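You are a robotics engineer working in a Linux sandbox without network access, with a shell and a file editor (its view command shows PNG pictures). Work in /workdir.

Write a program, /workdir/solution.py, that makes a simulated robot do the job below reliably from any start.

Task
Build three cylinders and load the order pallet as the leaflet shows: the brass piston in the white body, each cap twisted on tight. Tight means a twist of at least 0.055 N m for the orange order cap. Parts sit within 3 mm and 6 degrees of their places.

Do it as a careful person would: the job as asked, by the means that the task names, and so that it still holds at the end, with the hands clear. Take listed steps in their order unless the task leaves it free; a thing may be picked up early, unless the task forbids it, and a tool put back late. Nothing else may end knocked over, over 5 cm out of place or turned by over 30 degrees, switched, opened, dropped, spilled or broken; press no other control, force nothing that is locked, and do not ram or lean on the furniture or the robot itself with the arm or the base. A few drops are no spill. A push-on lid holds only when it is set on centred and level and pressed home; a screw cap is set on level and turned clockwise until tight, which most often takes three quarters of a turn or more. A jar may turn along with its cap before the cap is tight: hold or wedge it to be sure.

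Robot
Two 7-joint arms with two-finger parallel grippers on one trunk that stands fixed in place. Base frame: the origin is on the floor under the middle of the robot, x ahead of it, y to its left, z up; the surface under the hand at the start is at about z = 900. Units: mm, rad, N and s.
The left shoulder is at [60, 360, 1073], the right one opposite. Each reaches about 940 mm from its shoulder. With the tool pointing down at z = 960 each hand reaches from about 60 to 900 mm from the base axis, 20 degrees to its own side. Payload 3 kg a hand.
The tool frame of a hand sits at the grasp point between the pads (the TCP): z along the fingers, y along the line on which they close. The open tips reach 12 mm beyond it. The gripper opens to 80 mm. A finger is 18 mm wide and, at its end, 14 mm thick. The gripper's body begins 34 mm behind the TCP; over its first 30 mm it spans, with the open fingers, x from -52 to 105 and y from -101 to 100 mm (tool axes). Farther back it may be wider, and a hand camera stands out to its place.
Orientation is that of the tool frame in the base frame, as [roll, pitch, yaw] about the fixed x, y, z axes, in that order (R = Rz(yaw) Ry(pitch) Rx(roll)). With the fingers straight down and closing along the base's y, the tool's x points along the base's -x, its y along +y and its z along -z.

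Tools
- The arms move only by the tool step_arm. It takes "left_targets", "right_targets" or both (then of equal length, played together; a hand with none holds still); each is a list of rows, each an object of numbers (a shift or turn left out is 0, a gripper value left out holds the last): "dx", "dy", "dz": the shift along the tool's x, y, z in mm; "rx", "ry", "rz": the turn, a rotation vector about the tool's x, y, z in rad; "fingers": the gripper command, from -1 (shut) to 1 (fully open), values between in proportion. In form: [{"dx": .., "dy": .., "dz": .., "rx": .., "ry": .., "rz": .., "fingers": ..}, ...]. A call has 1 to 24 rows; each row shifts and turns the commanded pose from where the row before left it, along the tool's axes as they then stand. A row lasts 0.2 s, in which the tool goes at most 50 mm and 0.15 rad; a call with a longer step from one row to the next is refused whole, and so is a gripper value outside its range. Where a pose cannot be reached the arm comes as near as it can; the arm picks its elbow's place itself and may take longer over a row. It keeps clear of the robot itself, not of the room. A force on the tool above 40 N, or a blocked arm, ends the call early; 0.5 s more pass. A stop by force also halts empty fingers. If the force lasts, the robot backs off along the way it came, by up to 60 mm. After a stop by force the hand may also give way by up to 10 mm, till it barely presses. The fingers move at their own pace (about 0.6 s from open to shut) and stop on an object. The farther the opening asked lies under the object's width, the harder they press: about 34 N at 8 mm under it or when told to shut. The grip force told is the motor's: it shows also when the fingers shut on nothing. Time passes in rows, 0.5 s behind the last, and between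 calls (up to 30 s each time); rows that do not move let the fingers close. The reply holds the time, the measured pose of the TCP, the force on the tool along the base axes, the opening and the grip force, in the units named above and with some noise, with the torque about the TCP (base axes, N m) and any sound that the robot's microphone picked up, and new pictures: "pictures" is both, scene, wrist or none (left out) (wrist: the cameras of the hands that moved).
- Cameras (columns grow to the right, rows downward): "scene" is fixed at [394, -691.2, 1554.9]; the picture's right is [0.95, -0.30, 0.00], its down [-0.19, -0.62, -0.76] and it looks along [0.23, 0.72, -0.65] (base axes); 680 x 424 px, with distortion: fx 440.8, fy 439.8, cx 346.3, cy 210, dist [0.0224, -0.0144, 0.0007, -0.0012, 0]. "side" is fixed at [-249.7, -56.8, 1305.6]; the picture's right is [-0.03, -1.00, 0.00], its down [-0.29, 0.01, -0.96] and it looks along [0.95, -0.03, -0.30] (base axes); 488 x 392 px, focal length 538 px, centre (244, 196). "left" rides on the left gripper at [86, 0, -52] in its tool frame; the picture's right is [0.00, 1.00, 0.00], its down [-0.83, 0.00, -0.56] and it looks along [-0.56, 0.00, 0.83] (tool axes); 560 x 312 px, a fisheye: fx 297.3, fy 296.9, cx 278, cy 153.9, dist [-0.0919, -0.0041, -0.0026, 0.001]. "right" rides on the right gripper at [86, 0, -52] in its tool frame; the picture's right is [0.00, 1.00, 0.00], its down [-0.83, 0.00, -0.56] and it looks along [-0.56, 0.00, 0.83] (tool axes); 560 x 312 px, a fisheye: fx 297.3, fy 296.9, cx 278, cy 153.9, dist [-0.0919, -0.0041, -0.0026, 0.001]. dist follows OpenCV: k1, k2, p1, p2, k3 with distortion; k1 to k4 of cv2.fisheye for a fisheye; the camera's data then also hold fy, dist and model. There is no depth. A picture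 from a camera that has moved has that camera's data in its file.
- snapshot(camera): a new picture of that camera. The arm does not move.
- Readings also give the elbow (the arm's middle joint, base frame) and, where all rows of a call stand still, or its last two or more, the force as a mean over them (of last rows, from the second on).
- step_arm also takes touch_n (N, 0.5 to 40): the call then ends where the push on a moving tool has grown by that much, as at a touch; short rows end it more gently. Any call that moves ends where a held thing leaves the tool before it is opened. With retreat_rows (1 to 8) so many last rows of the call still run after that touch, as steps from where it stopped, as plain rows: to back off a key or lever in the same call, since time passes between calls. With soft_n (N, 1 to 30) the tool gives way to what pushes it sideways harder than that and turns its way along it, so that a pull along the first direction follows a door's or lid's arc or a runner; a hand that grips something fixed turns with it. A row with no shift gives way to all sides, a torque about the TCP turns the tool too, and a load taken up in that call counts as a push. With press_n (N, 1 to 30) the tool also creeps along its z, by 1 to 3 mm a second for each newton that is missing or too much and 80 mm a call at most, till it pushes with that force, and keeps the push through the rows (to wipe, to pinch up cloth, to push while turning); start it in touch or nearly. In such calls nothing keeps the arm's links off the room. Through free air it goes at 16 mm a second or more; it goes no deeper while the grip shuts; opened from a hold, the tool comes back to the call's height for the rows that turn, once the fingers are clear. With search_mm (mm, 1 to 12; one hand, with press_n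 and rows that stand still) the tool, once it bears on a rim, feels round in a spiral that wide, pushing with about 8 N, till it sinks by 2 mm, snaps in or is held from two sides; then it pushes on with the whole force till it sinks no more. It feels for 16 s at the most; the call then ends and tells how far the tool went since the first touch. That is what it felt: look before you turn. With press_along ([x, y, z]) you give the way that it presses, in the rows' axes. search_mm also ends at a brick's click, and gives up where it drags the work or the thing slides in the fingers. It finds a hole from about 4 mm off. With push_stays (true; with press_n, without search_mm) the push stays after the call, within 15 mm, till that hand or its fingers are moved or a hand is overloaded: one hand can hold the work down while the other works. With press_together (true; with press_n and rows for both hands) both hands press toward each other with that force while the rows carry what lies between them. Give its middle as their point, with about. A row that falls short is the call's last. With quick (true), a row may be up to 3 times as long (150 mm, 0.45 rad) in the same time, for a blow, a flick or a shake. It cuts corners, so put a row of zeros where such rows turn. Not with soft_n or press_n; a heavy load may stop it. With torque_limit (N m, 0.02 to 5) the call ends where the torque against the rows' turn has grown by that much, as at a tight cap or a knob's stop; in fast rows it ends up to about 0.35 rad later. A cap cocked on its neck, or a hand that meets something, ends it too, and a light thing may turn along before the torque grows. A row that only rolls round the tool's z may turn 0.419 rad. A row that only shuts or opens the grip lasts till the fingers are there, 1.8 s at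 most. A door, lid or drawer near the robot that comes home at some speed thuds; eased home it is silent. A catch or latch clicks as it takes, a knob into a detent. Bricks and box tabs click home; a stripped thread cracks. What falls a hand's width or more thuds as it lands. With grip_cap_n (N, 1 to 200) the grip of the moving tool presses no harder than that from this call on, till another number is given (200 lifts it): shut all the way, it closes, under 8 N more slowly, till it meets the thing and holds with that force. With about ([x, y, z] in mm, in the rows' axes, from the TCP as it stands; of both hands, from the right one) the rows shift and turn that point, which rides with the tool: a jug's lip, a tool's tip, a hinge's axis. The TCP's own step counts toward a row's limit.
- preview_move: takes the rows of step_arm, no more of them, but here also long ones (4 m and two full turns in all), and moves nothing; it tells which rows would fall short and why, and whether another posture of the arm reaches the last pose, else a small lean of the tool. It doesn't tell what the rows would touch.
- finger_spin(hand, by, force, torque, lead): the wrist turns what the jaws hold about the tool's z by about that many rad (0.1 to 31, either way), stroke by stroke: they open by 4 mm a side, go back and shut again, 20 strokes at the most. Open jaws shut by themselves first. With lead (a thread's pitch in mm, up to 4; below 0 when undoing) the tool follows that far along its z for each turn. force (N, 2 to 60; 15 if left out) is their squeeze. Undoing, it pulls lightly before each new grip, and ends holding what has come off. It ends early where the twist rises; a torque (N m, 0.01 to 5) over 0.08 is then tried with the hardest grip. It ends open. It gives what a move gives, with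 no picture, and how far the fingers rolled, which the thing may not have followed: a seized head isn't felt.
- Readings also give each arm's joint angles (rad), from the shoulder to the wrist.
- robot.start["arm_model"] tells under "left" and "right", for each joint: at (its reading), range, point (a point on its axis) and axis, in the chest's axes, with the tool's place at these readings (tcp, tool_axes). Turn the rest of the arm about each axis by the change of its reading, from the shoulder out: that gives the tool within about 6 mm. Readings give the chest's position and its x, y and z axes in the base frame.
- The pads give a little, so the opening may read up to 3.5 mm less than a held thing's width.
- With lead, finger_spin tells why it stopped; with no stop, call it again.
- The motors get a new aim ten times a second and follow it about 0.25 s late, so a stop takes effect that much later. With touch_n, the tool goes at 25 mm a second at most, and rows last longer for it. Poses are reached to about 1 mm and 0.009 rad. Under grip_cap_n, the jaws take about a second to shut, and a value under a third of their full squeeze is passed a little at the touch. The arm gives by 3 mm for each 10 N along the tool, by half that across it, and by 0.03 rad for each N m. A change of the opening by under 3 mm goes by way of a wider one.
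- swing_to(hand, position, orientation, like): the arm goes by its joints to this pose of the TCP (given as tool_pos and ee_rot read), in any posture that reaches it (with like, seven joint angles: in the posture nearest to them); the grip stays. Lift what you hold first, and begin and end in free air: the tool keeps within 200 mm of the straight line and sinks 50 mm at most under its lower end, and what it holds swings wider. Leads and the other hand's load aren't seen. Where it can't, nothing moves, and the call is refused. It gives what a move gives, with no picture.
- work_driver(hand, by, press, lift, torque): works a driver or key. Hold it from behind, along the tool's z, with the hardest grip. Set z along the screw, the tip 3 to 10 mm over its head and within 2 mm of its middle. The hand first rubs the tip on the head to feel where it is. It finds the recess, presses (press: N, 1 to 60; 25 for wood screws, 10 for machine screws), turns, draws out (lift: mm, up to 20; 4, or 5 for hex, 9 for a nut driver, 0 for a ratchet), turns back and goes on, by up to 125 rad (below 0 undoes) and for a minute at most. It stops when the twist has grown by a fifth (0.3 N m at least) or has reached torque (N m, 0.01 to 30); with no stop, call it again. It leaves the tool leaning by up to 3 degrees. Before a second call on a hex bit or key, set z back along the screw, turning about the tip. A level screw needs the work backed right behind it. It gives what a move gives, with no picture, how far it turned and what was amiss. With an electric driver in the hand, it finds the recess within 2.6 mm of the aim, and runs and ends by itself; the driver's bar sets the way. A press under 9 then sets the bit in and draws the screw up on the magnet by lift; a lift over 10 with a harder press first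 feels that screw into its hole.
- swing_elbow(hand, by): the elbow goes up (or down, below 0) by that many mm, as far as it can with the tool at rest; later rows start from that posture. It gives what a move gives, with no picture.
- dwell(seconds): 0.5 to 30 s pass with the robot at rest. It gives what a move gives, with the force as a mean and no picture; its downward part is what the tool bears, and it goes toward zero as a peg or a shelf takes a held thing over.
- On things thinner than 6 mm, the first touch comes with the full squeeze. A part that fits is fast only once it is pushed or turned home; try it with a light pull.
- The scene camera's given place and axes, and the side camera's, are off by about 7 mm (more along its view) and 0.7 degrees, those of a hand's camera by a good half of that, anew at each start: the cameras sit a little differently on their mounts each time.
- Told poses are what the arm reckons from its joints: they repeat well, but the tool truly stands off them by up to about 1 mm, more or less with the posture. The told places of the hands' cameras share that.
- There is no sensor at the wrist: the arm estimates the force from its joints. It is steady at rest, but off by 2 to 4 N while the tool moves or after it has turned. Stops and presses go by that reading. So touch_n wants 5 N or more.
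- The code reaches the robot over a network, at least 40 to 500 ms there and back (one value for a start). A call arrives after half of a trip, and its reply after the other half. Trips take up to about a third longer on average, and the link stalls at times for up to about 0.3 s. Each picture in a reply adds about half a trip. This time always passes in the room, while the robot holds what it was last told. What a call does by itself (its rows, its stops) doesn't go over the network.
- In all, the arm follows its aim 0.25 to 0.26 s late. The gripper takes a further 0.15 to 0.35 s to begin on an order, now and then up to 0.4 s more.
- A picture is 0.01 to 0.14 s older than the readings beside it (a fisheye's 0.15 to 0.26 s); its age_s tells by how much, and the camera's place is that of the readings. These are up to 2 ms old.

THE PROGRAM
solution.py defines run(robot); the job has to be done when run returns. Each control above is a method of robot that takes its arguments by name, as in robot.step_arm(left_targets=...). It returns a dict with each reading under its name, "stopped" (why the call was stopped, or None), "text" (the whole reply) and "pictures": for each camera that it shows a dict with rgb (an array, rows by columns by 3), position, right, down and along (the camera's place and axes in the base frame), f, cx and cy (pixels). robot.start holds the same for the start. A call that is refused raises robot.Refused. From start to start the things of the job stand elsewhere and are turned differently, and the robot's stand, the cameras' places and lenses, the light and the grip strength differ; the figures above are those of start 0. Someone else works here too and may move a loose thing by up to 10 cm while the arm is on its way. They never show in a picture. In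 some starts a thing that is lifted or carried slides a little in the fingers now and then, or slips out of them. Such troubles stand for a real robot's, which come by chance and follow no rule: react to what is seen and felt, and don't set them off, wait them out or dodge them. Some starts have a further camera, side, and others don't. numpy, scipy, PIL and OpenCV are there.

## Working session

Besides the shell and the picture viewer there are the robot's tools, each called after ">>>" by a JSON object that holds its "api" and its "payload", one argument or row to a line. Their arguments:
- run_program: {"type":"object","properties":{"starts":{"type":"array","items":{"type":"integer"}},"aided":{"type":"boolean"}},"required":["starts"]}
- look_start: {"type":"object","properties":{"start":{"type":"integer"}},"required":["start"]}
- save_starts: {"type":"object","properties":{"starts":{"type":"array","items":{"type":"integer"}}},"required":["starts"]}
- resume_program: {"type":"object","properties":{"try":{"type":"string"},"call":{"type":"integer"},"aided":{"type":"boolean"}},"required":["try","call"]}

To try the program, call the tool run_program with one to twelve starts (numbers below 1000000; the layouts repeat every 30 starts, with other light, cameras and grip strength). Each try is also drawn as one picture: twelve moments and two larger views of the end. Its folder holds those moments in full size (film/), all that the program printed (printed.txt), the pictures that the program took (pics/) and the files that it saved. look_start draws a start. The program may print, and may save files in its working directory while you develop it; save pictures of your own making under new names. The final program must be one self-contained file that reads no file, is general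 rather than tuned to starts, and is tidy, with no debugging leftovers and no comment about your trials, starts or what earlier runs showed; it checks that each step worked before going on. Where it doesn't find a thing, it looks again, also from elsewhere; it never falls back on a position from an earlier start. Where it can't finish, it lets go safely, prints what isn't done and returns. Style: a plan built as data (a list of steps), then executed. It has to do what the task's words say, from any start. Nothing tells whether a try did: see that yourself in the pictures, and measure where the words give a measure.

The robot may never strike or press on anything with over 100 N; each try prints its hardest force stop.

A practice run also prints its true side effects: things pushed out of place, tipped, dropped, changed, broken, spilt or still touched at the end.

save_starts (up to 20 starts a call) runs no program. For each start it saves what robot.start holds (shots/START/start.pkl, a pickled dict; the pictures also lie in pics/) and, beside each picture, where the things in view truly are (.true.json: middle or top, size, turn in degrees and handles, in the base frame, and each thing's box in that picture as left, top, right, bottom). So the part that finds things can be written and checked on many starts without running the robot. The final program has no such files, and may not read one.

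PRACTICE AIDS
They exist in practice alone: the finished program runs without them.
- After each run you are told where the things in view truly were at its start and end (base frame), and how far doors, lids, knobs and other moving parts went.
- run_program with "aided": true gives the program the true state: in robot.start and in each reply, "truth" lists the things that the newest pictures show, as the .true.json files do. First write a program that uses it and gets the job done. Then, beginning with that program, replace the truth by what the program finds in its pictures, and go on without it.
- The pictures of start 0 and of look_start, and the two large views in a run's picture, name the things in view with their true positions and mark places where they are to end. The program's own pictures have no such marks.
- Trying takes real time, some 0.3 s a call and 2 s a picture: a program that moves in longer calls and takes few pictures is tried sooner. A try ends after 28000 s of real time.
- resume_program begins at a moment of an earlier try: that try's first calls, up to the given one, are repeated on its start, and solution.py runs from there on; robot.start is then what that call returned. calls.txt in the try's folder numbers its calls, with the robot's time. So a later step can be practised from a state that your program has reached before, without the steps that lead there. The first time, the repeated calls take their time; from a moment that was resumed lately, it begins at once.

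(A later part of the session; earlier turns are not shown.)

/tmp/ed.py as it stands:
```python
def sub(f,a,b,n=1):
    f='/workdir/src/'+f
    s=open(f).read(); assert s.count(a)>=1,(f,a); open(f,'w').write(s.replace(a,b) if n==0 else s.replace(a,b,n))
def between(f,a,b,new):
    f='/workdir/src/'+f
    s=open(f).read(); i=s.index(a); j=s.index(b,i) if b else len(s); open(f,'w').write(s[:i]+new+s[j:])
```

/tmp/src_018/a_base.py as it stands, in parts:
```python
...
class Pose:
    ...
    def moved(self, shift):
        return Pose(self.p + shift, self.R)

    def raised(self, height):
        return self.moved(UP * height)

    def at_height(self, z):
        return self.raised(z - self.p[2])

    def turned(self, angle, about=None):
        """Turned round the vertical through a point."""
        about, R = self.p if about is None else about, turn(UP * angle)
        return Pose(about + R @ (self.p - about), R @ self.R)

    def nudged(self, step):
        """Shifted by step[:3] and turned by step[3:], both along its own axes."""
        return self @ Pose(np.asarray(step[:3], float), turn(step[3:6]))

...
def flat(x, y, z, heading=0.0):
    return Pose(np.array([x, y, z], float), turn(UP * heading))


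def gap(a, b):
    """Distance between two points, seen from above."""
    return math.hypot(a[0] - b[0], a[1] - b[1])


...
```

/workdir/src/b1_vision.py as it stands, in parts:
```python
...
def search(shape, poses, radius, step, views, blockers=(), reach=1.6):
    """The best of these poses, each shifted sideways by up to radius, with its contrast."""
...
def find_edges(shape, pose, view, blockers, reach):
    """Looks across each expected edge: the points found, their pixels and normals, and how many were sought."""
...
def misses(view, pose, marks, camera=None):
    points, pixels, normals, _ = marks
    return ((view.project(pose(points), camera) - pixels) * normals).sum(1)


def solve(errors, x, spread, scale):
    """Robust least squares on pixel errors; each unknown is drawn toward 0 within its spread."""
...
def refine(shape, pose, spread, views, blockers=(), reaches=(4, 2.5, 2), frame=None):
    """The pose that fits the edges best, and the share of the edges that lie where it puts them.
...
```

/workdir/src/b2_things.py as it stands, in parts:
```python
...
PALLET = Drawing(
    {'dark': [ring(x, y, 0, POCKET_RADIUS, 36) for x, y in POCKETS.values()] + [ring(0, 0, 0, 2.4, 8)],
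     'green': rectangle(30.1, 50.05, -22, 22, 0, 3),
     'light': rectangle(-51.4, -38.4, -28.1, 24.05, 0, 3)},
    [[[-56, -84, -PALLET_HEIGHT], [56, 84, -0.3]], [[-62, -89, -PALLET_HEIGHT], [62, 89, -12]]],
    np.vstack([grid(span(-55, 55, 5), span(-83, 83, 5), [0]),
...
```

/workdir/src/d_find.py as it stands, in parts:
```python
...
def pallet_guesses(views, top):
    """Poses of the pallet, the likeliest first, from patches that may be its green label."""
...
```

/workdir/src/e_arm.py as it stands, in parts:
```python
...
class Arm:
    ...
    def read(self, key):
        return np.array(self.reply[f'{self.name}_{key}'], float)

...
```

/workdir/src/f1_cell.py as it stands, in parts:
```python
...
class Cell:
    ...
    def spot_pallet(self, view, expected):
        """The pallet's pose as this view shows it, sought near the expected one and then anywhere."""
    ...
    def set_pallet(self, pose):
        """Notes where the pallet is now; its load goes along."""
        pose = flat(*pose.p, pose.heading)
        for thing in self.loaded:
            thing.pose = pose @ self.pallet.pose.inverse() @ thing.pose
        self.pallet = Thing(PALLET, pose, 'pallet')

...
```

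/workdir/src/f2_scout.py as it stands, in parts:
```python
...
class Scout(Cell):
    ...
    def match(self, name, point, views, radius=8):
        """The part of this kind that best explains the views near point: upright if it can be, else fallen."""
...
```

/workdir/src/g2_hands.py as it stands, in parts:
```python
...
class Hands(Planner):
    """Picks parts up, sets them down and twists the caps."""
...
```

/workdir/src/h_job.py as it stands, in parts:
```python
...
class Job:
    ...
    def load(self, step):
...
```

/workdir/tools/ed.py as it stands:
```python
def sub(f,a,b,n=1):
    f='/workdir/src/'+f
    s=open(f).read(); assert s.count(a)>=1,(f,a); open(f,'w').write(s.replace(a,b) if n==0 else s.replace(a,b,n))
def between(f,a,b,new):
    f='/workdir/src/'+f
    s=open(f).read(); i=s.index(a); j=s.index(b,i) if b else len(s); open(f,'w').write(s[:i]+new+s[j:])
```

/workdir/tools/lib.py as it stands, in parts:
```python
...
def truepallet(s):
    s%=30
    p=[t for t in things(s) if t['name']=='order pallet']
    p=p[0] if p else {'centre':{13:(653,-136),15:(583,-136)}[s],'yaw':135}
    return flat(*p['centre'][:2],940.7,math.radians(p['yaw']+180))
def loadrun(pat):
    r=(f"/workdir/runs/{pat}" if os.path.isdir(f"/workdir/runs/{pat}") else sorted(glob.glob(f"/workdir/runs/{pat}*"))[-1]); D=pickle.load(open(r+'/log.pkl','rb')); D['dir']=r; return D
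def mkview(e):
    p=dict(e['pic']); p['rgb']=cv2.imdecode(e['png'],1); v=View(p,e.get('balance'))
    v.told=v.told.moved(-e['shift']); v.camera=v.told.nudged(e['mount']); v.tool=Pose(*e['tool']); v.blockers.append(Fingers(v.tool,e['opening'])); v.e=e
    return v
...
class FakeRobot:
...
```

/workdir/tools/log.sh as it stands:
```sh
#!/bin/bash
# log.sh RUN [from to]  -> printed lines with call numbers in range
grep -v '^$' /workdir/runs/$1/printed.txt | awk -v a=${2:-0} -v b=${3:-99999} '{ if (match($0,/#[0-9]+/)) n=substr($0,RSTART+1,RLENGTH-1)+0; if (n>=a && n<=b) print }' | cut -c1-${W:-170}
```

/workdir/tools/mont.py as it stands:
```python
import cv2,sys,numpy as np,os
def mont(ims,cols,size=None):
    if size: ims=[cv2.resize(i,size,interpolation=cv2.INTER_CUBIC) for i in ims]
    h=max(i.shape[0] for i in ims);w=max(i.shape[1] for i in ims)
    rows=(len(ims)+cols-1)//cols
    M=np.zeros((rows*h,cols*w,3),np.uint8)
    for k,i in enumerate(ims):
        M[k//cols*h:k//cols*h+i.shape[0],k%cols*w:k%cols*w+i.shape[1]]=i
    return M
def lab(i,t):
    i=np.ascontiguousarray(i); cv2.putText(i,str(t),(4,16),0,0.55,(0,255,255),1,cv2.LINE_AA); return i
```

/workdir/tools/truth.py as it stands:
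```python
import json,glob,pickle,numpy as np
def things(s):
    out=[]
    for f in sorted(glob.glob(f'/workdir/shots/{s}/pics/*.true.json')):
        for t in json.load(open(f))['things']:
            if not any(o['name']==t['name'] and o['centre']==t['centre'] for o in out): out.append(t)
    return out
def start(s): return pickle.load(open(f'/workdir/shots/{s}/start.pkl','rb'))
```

```bash
cd /workdir && cp -r src /tmp/src_022 && cat > /tmp/e.py <<'E'
exec(open('/workdir/tools/ed.py').read())
between('f1_cell.py','    def spot_pallet','    def set_pallet','''    def spot_pallet(self, view, expected, within=140):
        """The pallet's pose as this view shows it: close to the expected one, or else within that distance of it."""
        poses = [expected.turned(angle).raised(height) for angle in (-0.05, 0, 0.05) for height in (-8, -4, 0, 4, 8)]
        guesses = [search(PALLET, poses, 18, 2, [view], self.loaded, 3)]
        if guesses[0][0] < 0.5:
            guesses += [guess for guess in pallet_guesses([view], expected.p[2]) if gap(guess[1].p, expected.p) < within]
        fits = [refine(PALLET, pose, [5, 5, 5, 0.02, 0.02, 0.05], [view], self.loaded, (5, 3, 2))
                for _, pose in guesses[:3]]
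        pose, share = max(fits, key=lambda fit: fit[1])
        return pose if share > 0.6 else None

''')
E
python3 /tmp/e.py; cat > tools/cal.py <<'E'
# cal.py RUN.. : replay calibration
exec(open('/workdir/tools/lib.py').read())
for run in sys.argv[1:]:
    D=loadrun(run); s=int(run.split('start')[1]); c=Hands(FakeRobot(s)); true=truepallet(s)
    for h in ('left','right'):
        E=[e for e in D['views'] if 'calibrate' in e['tag'] and e['arm']==h][:8]
        if len(E)<3: continue
        c.set_pallet(true.moved([5,-5,0])); exp=c.pallet.pose; seen=[]; out=''
        t0=time.time()
        for e in E:
            v=mkview(e); p=c.spot_pallet(v,exp)
            if p is None: out+=' -'; continue
            out+=' %.0f'%gap(p.p,exp.p); exp=flat(*p.p[:2],941,p.heading); seen.append((v,find_edges(PALLET,p,v,[],2)))
        later=[e for e in D['views'] if e['arm']==h and e['mount'].any()]
        z=D['site'][0][2]+41+(later[0]['shift'][2] if later else 0)
        for sp in ([3,3,3,.01,.01,.01],[5,5,7,.015,.015,.015]):
            st=true.at_height(z)
            def errors(x): return np.concatenate([misses(v,st.nudged(x[:6]),m,v.told.nudged(x[6:])) for v,m in seen])
            x=np.zeros(12)
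            for sc in (20,3,.7): x=solve(errors,x,np.array([5,5,0,0,0,.03]+sp),sc)
            print(run,h[0],out,'pal',st.nudged(x[:6]).p-true.p,'mount',x[6:9],np.degrees(x[9:]),'med %.2f'%np.median(abs(errors(x))))
        if later: print('      was',later[0]['mount'][:3],np.degrees(later[0]['mount'][3:]),'end',later[-1]['mount'][0].round(2),'t %.1f'%(time.time()-t0))
E
python3 tools/cal.py 022_start{2,8,10,12,15,19,23,26}
```

```text
022_start2 l  10 5 1 3 2 4 5 3 pal [0.17 0.81 1.2 ] mount [ 1.48  3.78 -9.39] [0.39 0.43 0.05] med 0.40
022_start2 l  10 5 1 3 2 4 5 3 pal [0.17 0.81 1.2 ] mount [ 1.48  3.8  -9.41] [0.39 0.43 0.05] med 0.40
      was [ 2.35  3.8  -8.98] [0.36 0.11 0.78] end 1.11 t 2.8
022_start8 l  8 3 1 2 1 1 2 2 pal [-1.8  -0.34  0.4 ] mount [-2.07  1.67  1.77] [0.03 0.42 0.02] med 0.30
022_start8 l  8 3 1 2 1 1 2 2 pal [-1.8  -0.34  0.4 ] mount [-2.08  1.68  1.77] [0.03 0.43 0.02] med 0.30
      was [-2.07  1.67  1.76] [0.03 0.42 0.02] end -1.22 t 2.2
022_start10 l  10 3 1 1 1 2 1 4 pal [0.71 1.07 0.4 ] mount [ 2.93  1.55 -1.32] [-0.09 -0.08  0.17] med 0.42
022_start10 l  10 3 1 1 1 2 1 4 pal [0.71 1.07 0.4 ] mount [ 2.94  1.55 -1.32] [-0.09 -0.09  0.18] med 0.42
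      was [ 2.94  1.55 -1.33] [-0.09 -0.09  0.17] end 1.86 t 2.4
022_start12 l  9 3 3 1 3 2 1 4 pal [0.45 0.67 0.4 ] mount [0.17 0.25 1.12] [-0.04  0.69 -0.25] med 0.42
022_start12 l  9 3 3 1 3 2 1 4 pal [0.45 0.67 0.4 ] mount [0.15 0.24 1.12] [-0.05  0.7  -0.26] med 0.42
      was [0.18 0.25 1.12] [-0.04  0.69 -0.24] end -0.69 t 1.8
022_start12 r  10 2 4 2 1 6 2 8 pal [ 1.73 -2.    0.4 ] mount [3.16 1.13 3.09] [-0.5   0.22  0.19] med 0.33
022_start12 r  10 2 4 2 1 6 2 8 pal [ 1.73 -2.    0.4 ] mount [3.17 1.13 3.09] [-0.5   0.21  0.19] med 0.33
      was [3.16 1.13 3.09] [-0.5   0.22  0.19] end 3.29 t 2.2
022_start15 l  7 4 4 3 3 3 3 5 pal [-2.5   0.41  0.9 ] mount [-0.2   0.88  5.93] [-0.09 -0.02 -0.13] med 0.40
022_start15 l  7 4 4 3 3 3 3 5 pal [-2.5   0.41  0.9 ] mount [-0.2   0.88  5.94] [-0.09 -0.02 -0.13] med 0.40
      was [-0.2   0.88  5.93] [-0.09 -0.02 -0.13] end 0.78 t 2.3
022_start15 r  6 3 3 1 2 4 3 5 pal [0.37 0.86 0.6 ] mount [-0.1   1.93 -6.18] [ 0.24 -0.08  0.54] med 0.31
022_start15 r  6 3 3 1 2 4 3 5 pal [0.37 0.85 0.6 ] mount [-0.08  1.94 -6.19] [ 0.24 -0.08  0.55] med 0.31
      was [-0.11  1.94 -6.19] [ 0.24 -0.08  0.54] end -1.5 t 1.9
022_start19 l  6 3 2 2 5 1 1 4 pal [1.26 1.61 0.7 ] mount [-3.4   2.3  -6.84] [-0.27  0.24 -0.07] med 0.59
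022_start19 l  6 3 2 2 5 1 1 4 pal [1.26 1.62 0.7 ] mount [-3.43  2.31 -6.86] [-0.26  0.25 -0.08] med 0.59
      was [-3.75  0.04 -6.43] [-0.72  0.32 -0.18] end -4.41 t 2.0
022_start19 r  7 2 1 2 1 3 1 6 pal [-0.12 -0.8   0.5 ] mount [ 1.99  0.43 -3.1 ] [ 0.19  0.13 -0.36] med 0.34
022_start19 r  7 2 1 2 1 3 1 6 pal [-0.12 -0.8   0.5 ] mount [ 1.99  0.44 -3.1 ] [ 0.19  0.13 -0.37] med 0.33
      was [ 1.99  0.43 -3.1 ] [ 0.19  0.13 -0.37] end 2.38 t 1.9
022_start23 l  5 2 2 4 2 2 2 2 pal [ 0.06 -1.46  0.8 ] mount [-2.43 -3.08  1.8 ] [-0.17  0.37 -0.2 ] med 0.37
022_start23 l  5 2 2 4 2 2 2 2 pal [ 0.06 -1.46  0.8 ] mount [-2.44 -3.09  1.81] [-0.17  0.38 -0.21] med 0.37
      was [-2.43 -3.08  1.81] [-0.17  0.37 -0.21] end -1.12 t 2.0
022_start26 l  10 1 12 1 6 6 19 11 pal [0.11 1.41 0.3 ] mount [0.29 5.95 8.84] [-0.4  -0.23  0.06] med 0.38
022_start26 l  10 1 12 1 6 6 19 11 pal [0.11 1.41 0.3 ] mount [0.3  5.95 8.85] [-0.41 -0.23  0.06] med 0.38
022_start26 r  7 - - - - - - - pal [0.47 0.1  0.3 ] mount [ 0.07 -0.91  0.52] [ 0.19 -0.15 -0.28] med 0.25
022_start26 r  7 - - - - - - - pal [ 0.33 -0.01  0.3 ] mount [ 0.21 -0.92  0.79] [ 0.18 -0.12 -0.3 ] med 0.25
```

```bash
cd /workdir && cat tools/pecks.py; python3 tools/pecks.py 022_start{2,8,10,12,15,19,23} 2>&1 | head -60
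```

```text
import re,sys,glob,collections
tot=collections.defaultdict(list)
for f in sorted(sum((glob.glob(f'/workdir/runs/{a}*/printed.txt') for a in sys.argv[1:]),[])):
    out=[];cur=None
    for l in open(f):
        m=re.match(r'#\d+ t\d+ pick> (\w+) (.*?) at .* p(-?[\d.]+)',l)
        if m: cur=dict(arm=m[1][0],name=m[2],p=float(m[3]),n=-1,s='',y=[]); continue
        if cur is None: continue
        if 'measure_held:' in l:
            cur['n']+=1; cur['y'].append(float(re.search(r'held \[\s*\S+\s+(\S+)',l)[1]))
        if 'SEARCH' in l: cur['s']='S'
        if ' place:' in l:
            out.append('%s-%s%s:%d%s'%(cur['arm'],cur['name'].replace(' body','B').replace(' piston','P')[:6],'/' if abs(cur['p'])>.25 else '',cur['n'],cur['s'])+('(y%.1f)'%cur['y'][1] if 'blue' in cur['name'] else '')); tot[cur['name']].append(str(cur['n'])+cur['s']); cur=None
    print(f.split('/')[-2],' '.join(out))
for k,v in tot.items(): print(k,dict(collections.Counter(v)))
022_start10 l-blueB:2(y1.1) l-whiteB:1 l-greenB:1 l-redP:1 l-brassP:1 l-redP:1 l-spring:1 l-spring:1 l-spring:1 l-cap:2 l-cap/:1 l-cap:2 l-data c:1
022_start12 l-blueB:1(y0.9) l-whiteB/:1 l-greenB:2 l-redP:1 r-brassP:3 r-redP:4S r-spring:1 l-spring:1 l-spring:1 l-cap:1 l-cap:1 l-cap:1 l-data c:1
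022_start15 r-blueB:1(y1.5) l-whiteB/:1 l-greenB:1 l-redP:1 r-brassP:2 r-redP:1 r-spring:1 r-spring:4 r-spring:1 r-cap:2 r-cap:1 r-cap:2 r-data c:1
022_start19 l-blueB:4S(y0.5) l-whiteB:4S l-greenB:3 l-redP:1 r-brassP:2 r-redP:1 r-spring:1 r-spring:1 r-spring:1 r-cap:1 r-cap:1 l-cap:1 l-data c:1
022_start2 l-blueB:1(y1.0) l-whiteB:3 l-greenB:1 l-redP:2 l-brassP:1 l-redP/:1 l-spring:1 l-spring/:1 l-cap:1 l-cap:1 l-data c:2
022_start23 l-blueB:1(y-0.7) l-whiteB:1 l-greenB:1 l-redP:1 l-brassP:1 l-redP:1 l-spring:1 l-spring:1 l-spring:4S l-cap:1 l-cap:1 l-cap:1 l-data c:1
022_start23 l-blueB:1(y-0.7) l-whiteB:1 l-greenB:1 l-redP:1 l-brassP:1 l-redP:1 l-spring:1 l-spring:1 l-spring:4S l-cap:1 l-cap:1 l-cap:1 l-data c:1
022_start26 
022_start8 l-blueB:4S(y-0.8) l-whiteB:2 l-greenB:1 l-redP:1 l-brassP:2 l-redP:1 l-spring/:1 l-spring:1 l-spring:1 l-cap:1 l-cap:1 l-cap:1 l-data c:2
blue body {'2': 1, '1': 5, '4S': 2}
white body {'1': 5, '4S': 1, '3': 1, '2': 1}
green body {'1': 6, '2': 1, '3': 1}
red piston {'1': 14, '4S': 1, '2': 1}
brass piston {'1': 4, '3': 1, '2': 3}
spring {'1': 20, '4': 1, '4S': 2}
cap {'2': 4, '1': 19}
data carrier {'1': 6, '2': 2}
```

```bash
cd /workdir && W=150 tools/log.sh 022_start12 60 135 | grep -E "pick|held|feel|SEARCH|place|mouth" | sed -n 1,75p
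```

```text
#61   place: v36 T white [636, -58] y-122 t0 z[934, 957]
#61   measure_mouth: v36 pallet [653.37   6.46] -44.95 sh0.82 h94 p-0.39
#61 t159 pick> left green body at [-41.06 141.83   3.9 ] cost 0.0 h34 p-0.00 open 54
#65   feel_down: short -0.7 err [0.  0.3] F [-1.3 -0.5 -0.4]
#66   pick: w39.3 held [-0.01 -0.3  25.2 ] ax [0.11 0.02] sh0.00
#67   measure_held: v39 held [-0.1   0.46 27.01] ax [ 0.39 -0.03] sh0.88 w39.3
#67   measure_mouth: v39 pallet [651.04   6.59] -44.82 sh0.98 h5 p-0.00
#68   feel_down: short 0.3 err [0.09 0.8 ] F [1.  1.2 1.2]
#68   measure_held: v40 held [-0.6   0.28 27.01] ax [ 0.43 -0.08] sh0.86 w39.3
#68   measure_mouth: v40 pallet [652.41   5.8 ] -44.87 sh0.99 h5 p-0.00
#69   feel_down: short -0.3 err [ 0.03 -0.44] F [-1.2 -0.3  0.2]
#70   feel_down: short 6.0 err [-0.32 -0.62] F [ 0.  -2.  -1.1]
#71   feel_down: short -0.1 err [0.58 0.44] F [0.5 2.  0.4]
#71   measure_held: v41 held [ 1.69  0.51 25.01] ax [-1.22 -0.12] sh0.88 w39.3 FELT
#71   measure_mouth: v41 pallet [652.62   5.85] -44.80 sh1.00 h5 p-0.01
#72   feel_down: short -0.0 err [-0.24 -0.12] F [-2.2 -1.9 -1.4]
#73   feel_down: short 1.8 err [-0.63 -0.09] F [0.6 0.7 3.3]
#75   place: v42 T green [718, 23] y-168 t0 z[934, 959]
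#75   measure_mouth: v42 pallet [653.94   5.69] -44.75 sh0.97 h5 p0.02
#75 t183 pick> left red piston at [  18.26 -282.      3.9 ] cost 0.0 h4 p-0.00 open 21
#79   feel_down: short -0.1 err [-0.58 -0.64] F [0.8 0.2 0.7]
#80   pick: w6.6 held [ 0.58  0.63 25.8 ] ax [-0.    0.09] sh0.00
#81   measure_held: v45 held [ 1.13  0.23 25.8 ] ax [0.26 0.09] sh0.79 w6.6
#81   measure_mouth: v45 pallet [652.23   5.42] -44.83 sh0.93 body [ 0.28 -0.4 ] sh0.91 h5 p-0.00
#82   feel_down: short -0.2 err [ 0.34 -0.34] F [ 0.8  0.6 -0.4]
#82   measure_held: v46 held [ 0.88  0.28 25.8 ] ax [0.33 0.09] sh0.86 w6.6
#82   measure_mouth: v46 pallet [652.46   5.74] -44.92 sh0.98 body [ 0.16 -0.39] sh0.93 h5 p0.00
#83   feel_down: short -0.5 err [-0.65 -0.02] F [-2.1  0.3 -1.2]
#84   feel_down: short 0.0 err [ 0.39 -0.05] F [-0.7 -1.5  2.4]
#86   place: v47 T red [589, -12] y127 t0 z[937, 958] | blue [590, -12] y116 t0 z[934, 959]
#86   measure_mouth: v47 pallet [652.74   5.9 ] -44.90 sh0.92 body [ 0.43 -0.58] sh0.93 h4 p-0.00
#86 t202 pick> right brass piston at [100.88 -65.12   0.  ] cost 0.3 h4 p-0.00 open 21
#91   feel_down: short 1.0 err [0.12 0.11] F [ 0.  -0.8  0.4]
#92   pick: w6.6 held [-0.11 -0.11 26.9 ] ax [-0.23  0.02] sh0.00
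#93   measure_held: v50 held [-2.02  0.14 26.91] ax [-0.31  0.02] sh0.80 w6.6
#93   measure_mouth: v50 pallet [654.03   7.24] -45.22 sh0.95 body [ 0.18 -0.51] sh0.94 h5 p0.00
#94   feel_down: short 0.4 err [-0.63  0.02] F [-0.3 -0.3  0.8]
#94   measure_held: v51 held [-1.12 -0.3  26.9 ] ax [-0.52  0.03] sh0.84 w6.6
#94   measure_mouth: v51 pallet [653.88   6.51] -45.19 sh1.00 body [ 0.1  -0.54] sh0.96 h5 p0.00
#95   feel_down: short 0.0 err [0.23 0.01] F [-0.4  0.  -0.6]
#96   feel_down: short 12.4 err [-0.29  0.54] F [-0.3  0.8 -1.6]
#97   feel_down: short -0.6 err [ 0.54 -0.83] F [ 0.8  0.4 -0.7]
#97   measure_held: v52 held [ 1.19 -0.24 25.47] ax [-0.97  0.03] sh0.77 w6.6 FELT
#97   measure_mouth: v52 pallet [653.99   6.6 ] -45.22 sh0.95 body [-0.19 -0.74] sh0.93 h5 p0.02
#98   feel_down: short 0.6 err [-0.48  0.85] F [-0.5  0.1  2.2]
#99   feel_down: short 11.1 err [-0.42 -0.11] F [ 1.  -0.7 -0.7]
#100   feel_down: short -0.4 err [ 0.45 -0.7 ] F [ 0.2 -0.3 -0.5]
#100   measure_held: v53 held [ 3.79 -0.17 24.14] ax [-1.19  0.04] sh0.79 w6.6 FELT
#100   measure_mouth: v53 pallet [654.13   6.73] -45.19 sh0.98 body [-0.26 -0.71] sh0.92 h5 p0.02
#101   feel_down: short 0.1 err [-0.35  0.45] F [0.1 0.2 2.5]
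#102   feel_down: short 0.1 err [-0.67 -0.17] F [ 1.4 -1.6  0. ]
#104   place: v54 T white [634, -58] y-124 t0 z[934, 957] | brass [634, -57] y-144 t0 z[937, 958]
#104   measure_mouth: v54 pallet [652.98   7.41] -45.86 sh0.93 body [ 0.31 -0.69] sh0.95 h5 p0.02
#104 t236 pick> right red piston at [ -91.22 -148.52    0.  ] cost 0.0 h4 p-0.00 open 21
#108   feel_down: short 0.2 err [-0.97  0.1 ] F [-0.3 -1.6  0.2]
#109   pick: w6.6 held [ 0.97 -0.1  26.1 ] ax [ 0.   -0.09] sh0.00
#110   measure_held: v57 held [ 2.47  0.31 26.1 ] ax [ 0.1  -0.11] sh0.52 w6.6
#110   measure_mouth: v57 pallet [651.68   8.12] -45.87 sh1.00 body [0.18 0.17] sh0.90 h5 p-0.00
#111   feel_down: short 0.2 err [-0.07  0.37] F [ 0.2 -0.6  2.3]
#111   measure_held: v58 held [ 1.34  0.26 26.1 ] ax [ 0.16 -0.12] sh0.82 w6.6
#111   measure_mouth: v58 pallet [652.51   7.88] -45.87 sh1.00 body [0.34 0.16] sh0.87 h5 p-0.00
#112   feel_down: short 0.0 err [-0.19  0.06] F [-0.9  1.6  0.5]
#113   feel_down: short 11.6 err [-0.45  0.52] F [ 1.2 -1.1 -1.2]
#114   feel_down: short -1.0 err [ 1.08 -0.83] F [ 0.2  0.6 -2.3]
#114   measure_held: v59 held [ 3.61 -0.23 24.72] ax [-0.31 -0.11] sh0.79 w6.6 FELT
#114   measure_mouth: v59 pallet [652.7    7.09] -45.98 sh0.98 body [-0.79 -0.35] sh0.91 h5 p-0.01
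#115   feel_down: short 0.4 err [-0.1   0.51] F [0.1 0.2 2.8]
#116   feel_down: short 9.0 err [-0.31 -0.07] F [ 0.  -1.4  0. ]
#117   feel_down: short -0.0 err [0.4  0.48] F [-0.7  0.3 -1.9]
#117   measure_held: v60 held [10.3   0.59 21.49] ax [-16.8   -0.12] sh0.89 w6.6 FELT
#117   measure_mouth: v60 pallet [652.97   7.91] -45.85 sh0.98 body [-0.6  -0.22] sh0.90 h5 p0.00
#118   feel_down: short 0.1 err [ 0.09 -0.46] F [2.3 1.2 3.6]
#119   feel_down: short 12.3 err [-3.47 -0.06] F [-0.1 -0.5  0.4]
#120   feel_down: short -0.6 err [-0.26 -0.04] F [-1.2 -0.8 -0.9]
#120   measure_held: v61 held [ 4.29 -0.09 25.28] ax [-15.9   -0.11] sh0.63 w6.6 FELT
```

```bash
cd /workdir && cat > /tmp/t.py <<'E'
exec(open('/workdir/tools/lib.py').read())
from collections import defaultdict
d=defaultdict(list); bystep=defaultdict(list)
for run in sorted(glob.glob('/workdir/runs/022_*')):
    D=pickle.load(open(run+'/log.pkl','rb'))
    for h in ('left','right'):
        cmd=None; seq=[]
        for n,k,r in D['log']:
            if h+'_targets' not in k:
                if n=='swing_to': cmd=None; seq=[]
                continue
            m=Pose(np.array(r[h+'_tool_pos']),Rotation.from_euler('xyz',r[h+'_ee_rot']).as_matrix())
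            if cmd is None or r['stopped'] or 'press_n' in k or 'out of reach' in r['text']: cmd=m; seq=[]; continue
            p0=cmd.p; last=0
            for row in k[h+'_targets']:
                st=[row.get(a,0) for a in('dx','dy','dz','rx','ry','rz')]; cmd=cmd.nudged(st); last=np.linalg.norm(st[:3]) or last
            way=np.linalg.norm(cmd.p-p0)
            if way<2: continue
            e=(m([0,0,24])-cmd([0,0,24]))[:2]
            if way>70: seq=[]
            seq.append(e)
            for lag in (1,2,3):
                if len(seq)>lag+0: d[lag,'touch_n' in k].append(seq[-1]-seq[-1-lag])
            if len(seq)>1: bystep[round(last),'touch_n' in k].append(seq[-1]-seq[-2])
for k in sorted(d): a=np.array(d[k]); print(k,len(a),np.sqrt((a**2).mean(0)),np.median(abs(a),0))
for k in sorted(bystep):
    a=np.array(bystep[k])
    if len(a)>15: print('step',k,len(a),np.sqrt((a**2).mean(0)),a.mean(0))
E
python3 /tmp/t.py
```

```text
(1, False) 440 [0.41 0.44] [0.28 0.29]
(1, True) 406 [0.4  0.37] [0.29 0.24]
(2, False) 290 [0.46 0.46] [0.3  0.29]
(2, True) 258 [0.44 0.37] [0.29 0.26]
(3, False) 162 [0.45 0.47] [0.32 0.3 ]
(3, True) 154 [0.5  0.44] [0.33 0.31]
step (1, False) 18 [0.3  0.52] [-0.1  -0.06]
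step (2, True) 193 [0.39 0.33] [-0.   -0.03]
step (3, True) 70 [0.44 0.33] [ 0.05 -0.02]
step (4, True) 140 [0.39 0.43] [ 0.08 -0.07]
step (6, False) 28 [0.37 0.47] [-0.05  0.04]
step (8, False) 106 [0.39 0.44] [-0.06  0.02]
step (23, False) 23 [0.38 0.35] [-0.06  0.08]
step (24, False) 23 [0.47 0.46] [ 0.02 -0.01]
step (25, False) 75 [0.46 0.39] [-0.18  0.09]
step (26, False) 46 [0.39 0.43] [0.04 0.04]
```

```bash
cd /workdir && grep -n -B4 -A6 "measure_held: v61" runs/022_start15/printed.txt | cut -c1-170; for r in runs/018_* runs/022_*; do python3 - $r <<'E'
import re,sys
cur=None
for l in open(sys.argv[1]+'/printed.txt'):
    m=re.match(r'#\d+ t\d+ pick> (\w+) (.*?) at',l)
    if m: name=m[2]
    m=re.search(r' pick: w\S+ held \[(.*?)\] ax \[(.*?)\]',l)
    if m: cur=[float(x) for x in (m[1]+' '+m[2]).split()]
    m=re.search(r'measure_held: (v\d+) held \[(.*?)\] ax \[(.*?)\] sh(\S+)',l)
    if m and cur:
        n=[float(x) for x in (m[2]+' '+m[3]).split()]; d=[round(a-b,1) for a,b in zip(n,cur)]
        if abs(d[0])>1.7 or abs(d[2])>1.5 or abs(d[3])>3: print(sys.argv[1][5:],m[1],name,d,m[4])
        cur=None
    if 'slipped' in l and 'setback' in l: print(sys.argv[1][5:],l.strip())
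E
done
```

```text
90-#110   measure: v59 0.96 [568.84 -25.78 900.3 ] lean 0  T red [568, -26] y-65 t0 z[900, 921]
91-#111   measure: v60 0.96 [568.39 -25.64 900.3 ] lean 0  T red [568, -26] y-65 t0 z[900, 921]
92-#113   feel_down: short 0.6 err [ 0.11 -0.34] F [-0.1  0.1  0.3]
93-#114   pick: w6.5 held [-0.11  0.35 26.5 ] ax [ 0.11 -0.03] sh0.00
94:#115   measure_held: v61 held [-2.69  0.1  26.16] ax [11.23 -0.02] sh0.67 w6.5
95-#115   measure_mouth: v61 pallet [ 582.67 -135.7 ] -45.45 sh1.00 body [ 0.17 -0.2 ] sh0.90 h-4 p-0.00
96-#116   feel_down: short 0.2 err [ 0.83 -0.15] F [-0.4  0.5  0. ]
97-#116   measure_held: v62 held [-1.74  0.36 26.35] ax [11.08 -0.02] sh0.78 w6.5
98-#116   measure_mouth: v62 pallet [ 582.56 -135.23] -45.35 sh0.97 body [ 0.15 -0.23] sh0.93 h-4 p-0.19
99-#117   feel_down: short -0.7 err [-0.28  0.29] F [0.2 0.  0. ]
100-#118   feel_down: short 0.9 err [-0.42  0.04] F [ 0.2 -0.2 -0.4]
018_start16 v24 white body [2.3, 1.3, 0.0, 0.0, -0.0] 0.71
018_start16 v44 red piston [2.8, 0.8, -0.6, 0.4, -0.0] 0.66
018_start16 v69 cap [-2.0, 1.7, 0.0, 0.3, -0.0] 0.97
018_start19 setback, load the cap (blue pocket): the cap has slipped out
018_start27 v78 cap [-1.8, 0.4, 0.0, 0.3, 0.0] 0.97
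018_start8 v35 red piston [1.8, -1.2, 0.0, 0.3, 0.0] 0.75
018_start8 v55 spring [1.8, -0.7, 0.0, -0.1, 0.0] 0.71
022_start10 v19 blue body [-1.9, 1.0, 0.0, 0.4, -0.2] 0.90
022_start10 v65 cap [-1.9, -0.7, 0.0, -0.1, 0.2] 0.97
022_start12 v39 green body [-0.1, 0.8, 1.8, 0.3, -0.1] 0.88
022_start12 v50 brass piston [-1.9, 0.2, 0.0, -0.1, 0.0] 0.80
022_start15 v61 red piston [-2.6, -0.2, -0.3, 11.1, 0.0] 0.67
022_start19 v36 white body [1.8, 0.0, 0.0, 0.3, -0.1] 0.73
022_start19 v51 red piston [1.8, -0.2, 0.0, 0.1, -0.0] 0.79
022_start2 v101 cap [-0.5, -0.2, 2.6, 0.1, -0.1] 1.00
022_start23 v44 red piston [-5.0, -1.2, 2.8, 17.1, 0.0] 0.62
022_start8 v45 brass piston [-0.1, 0.3, 1.6, 0.4, 0.0] 0.78
```

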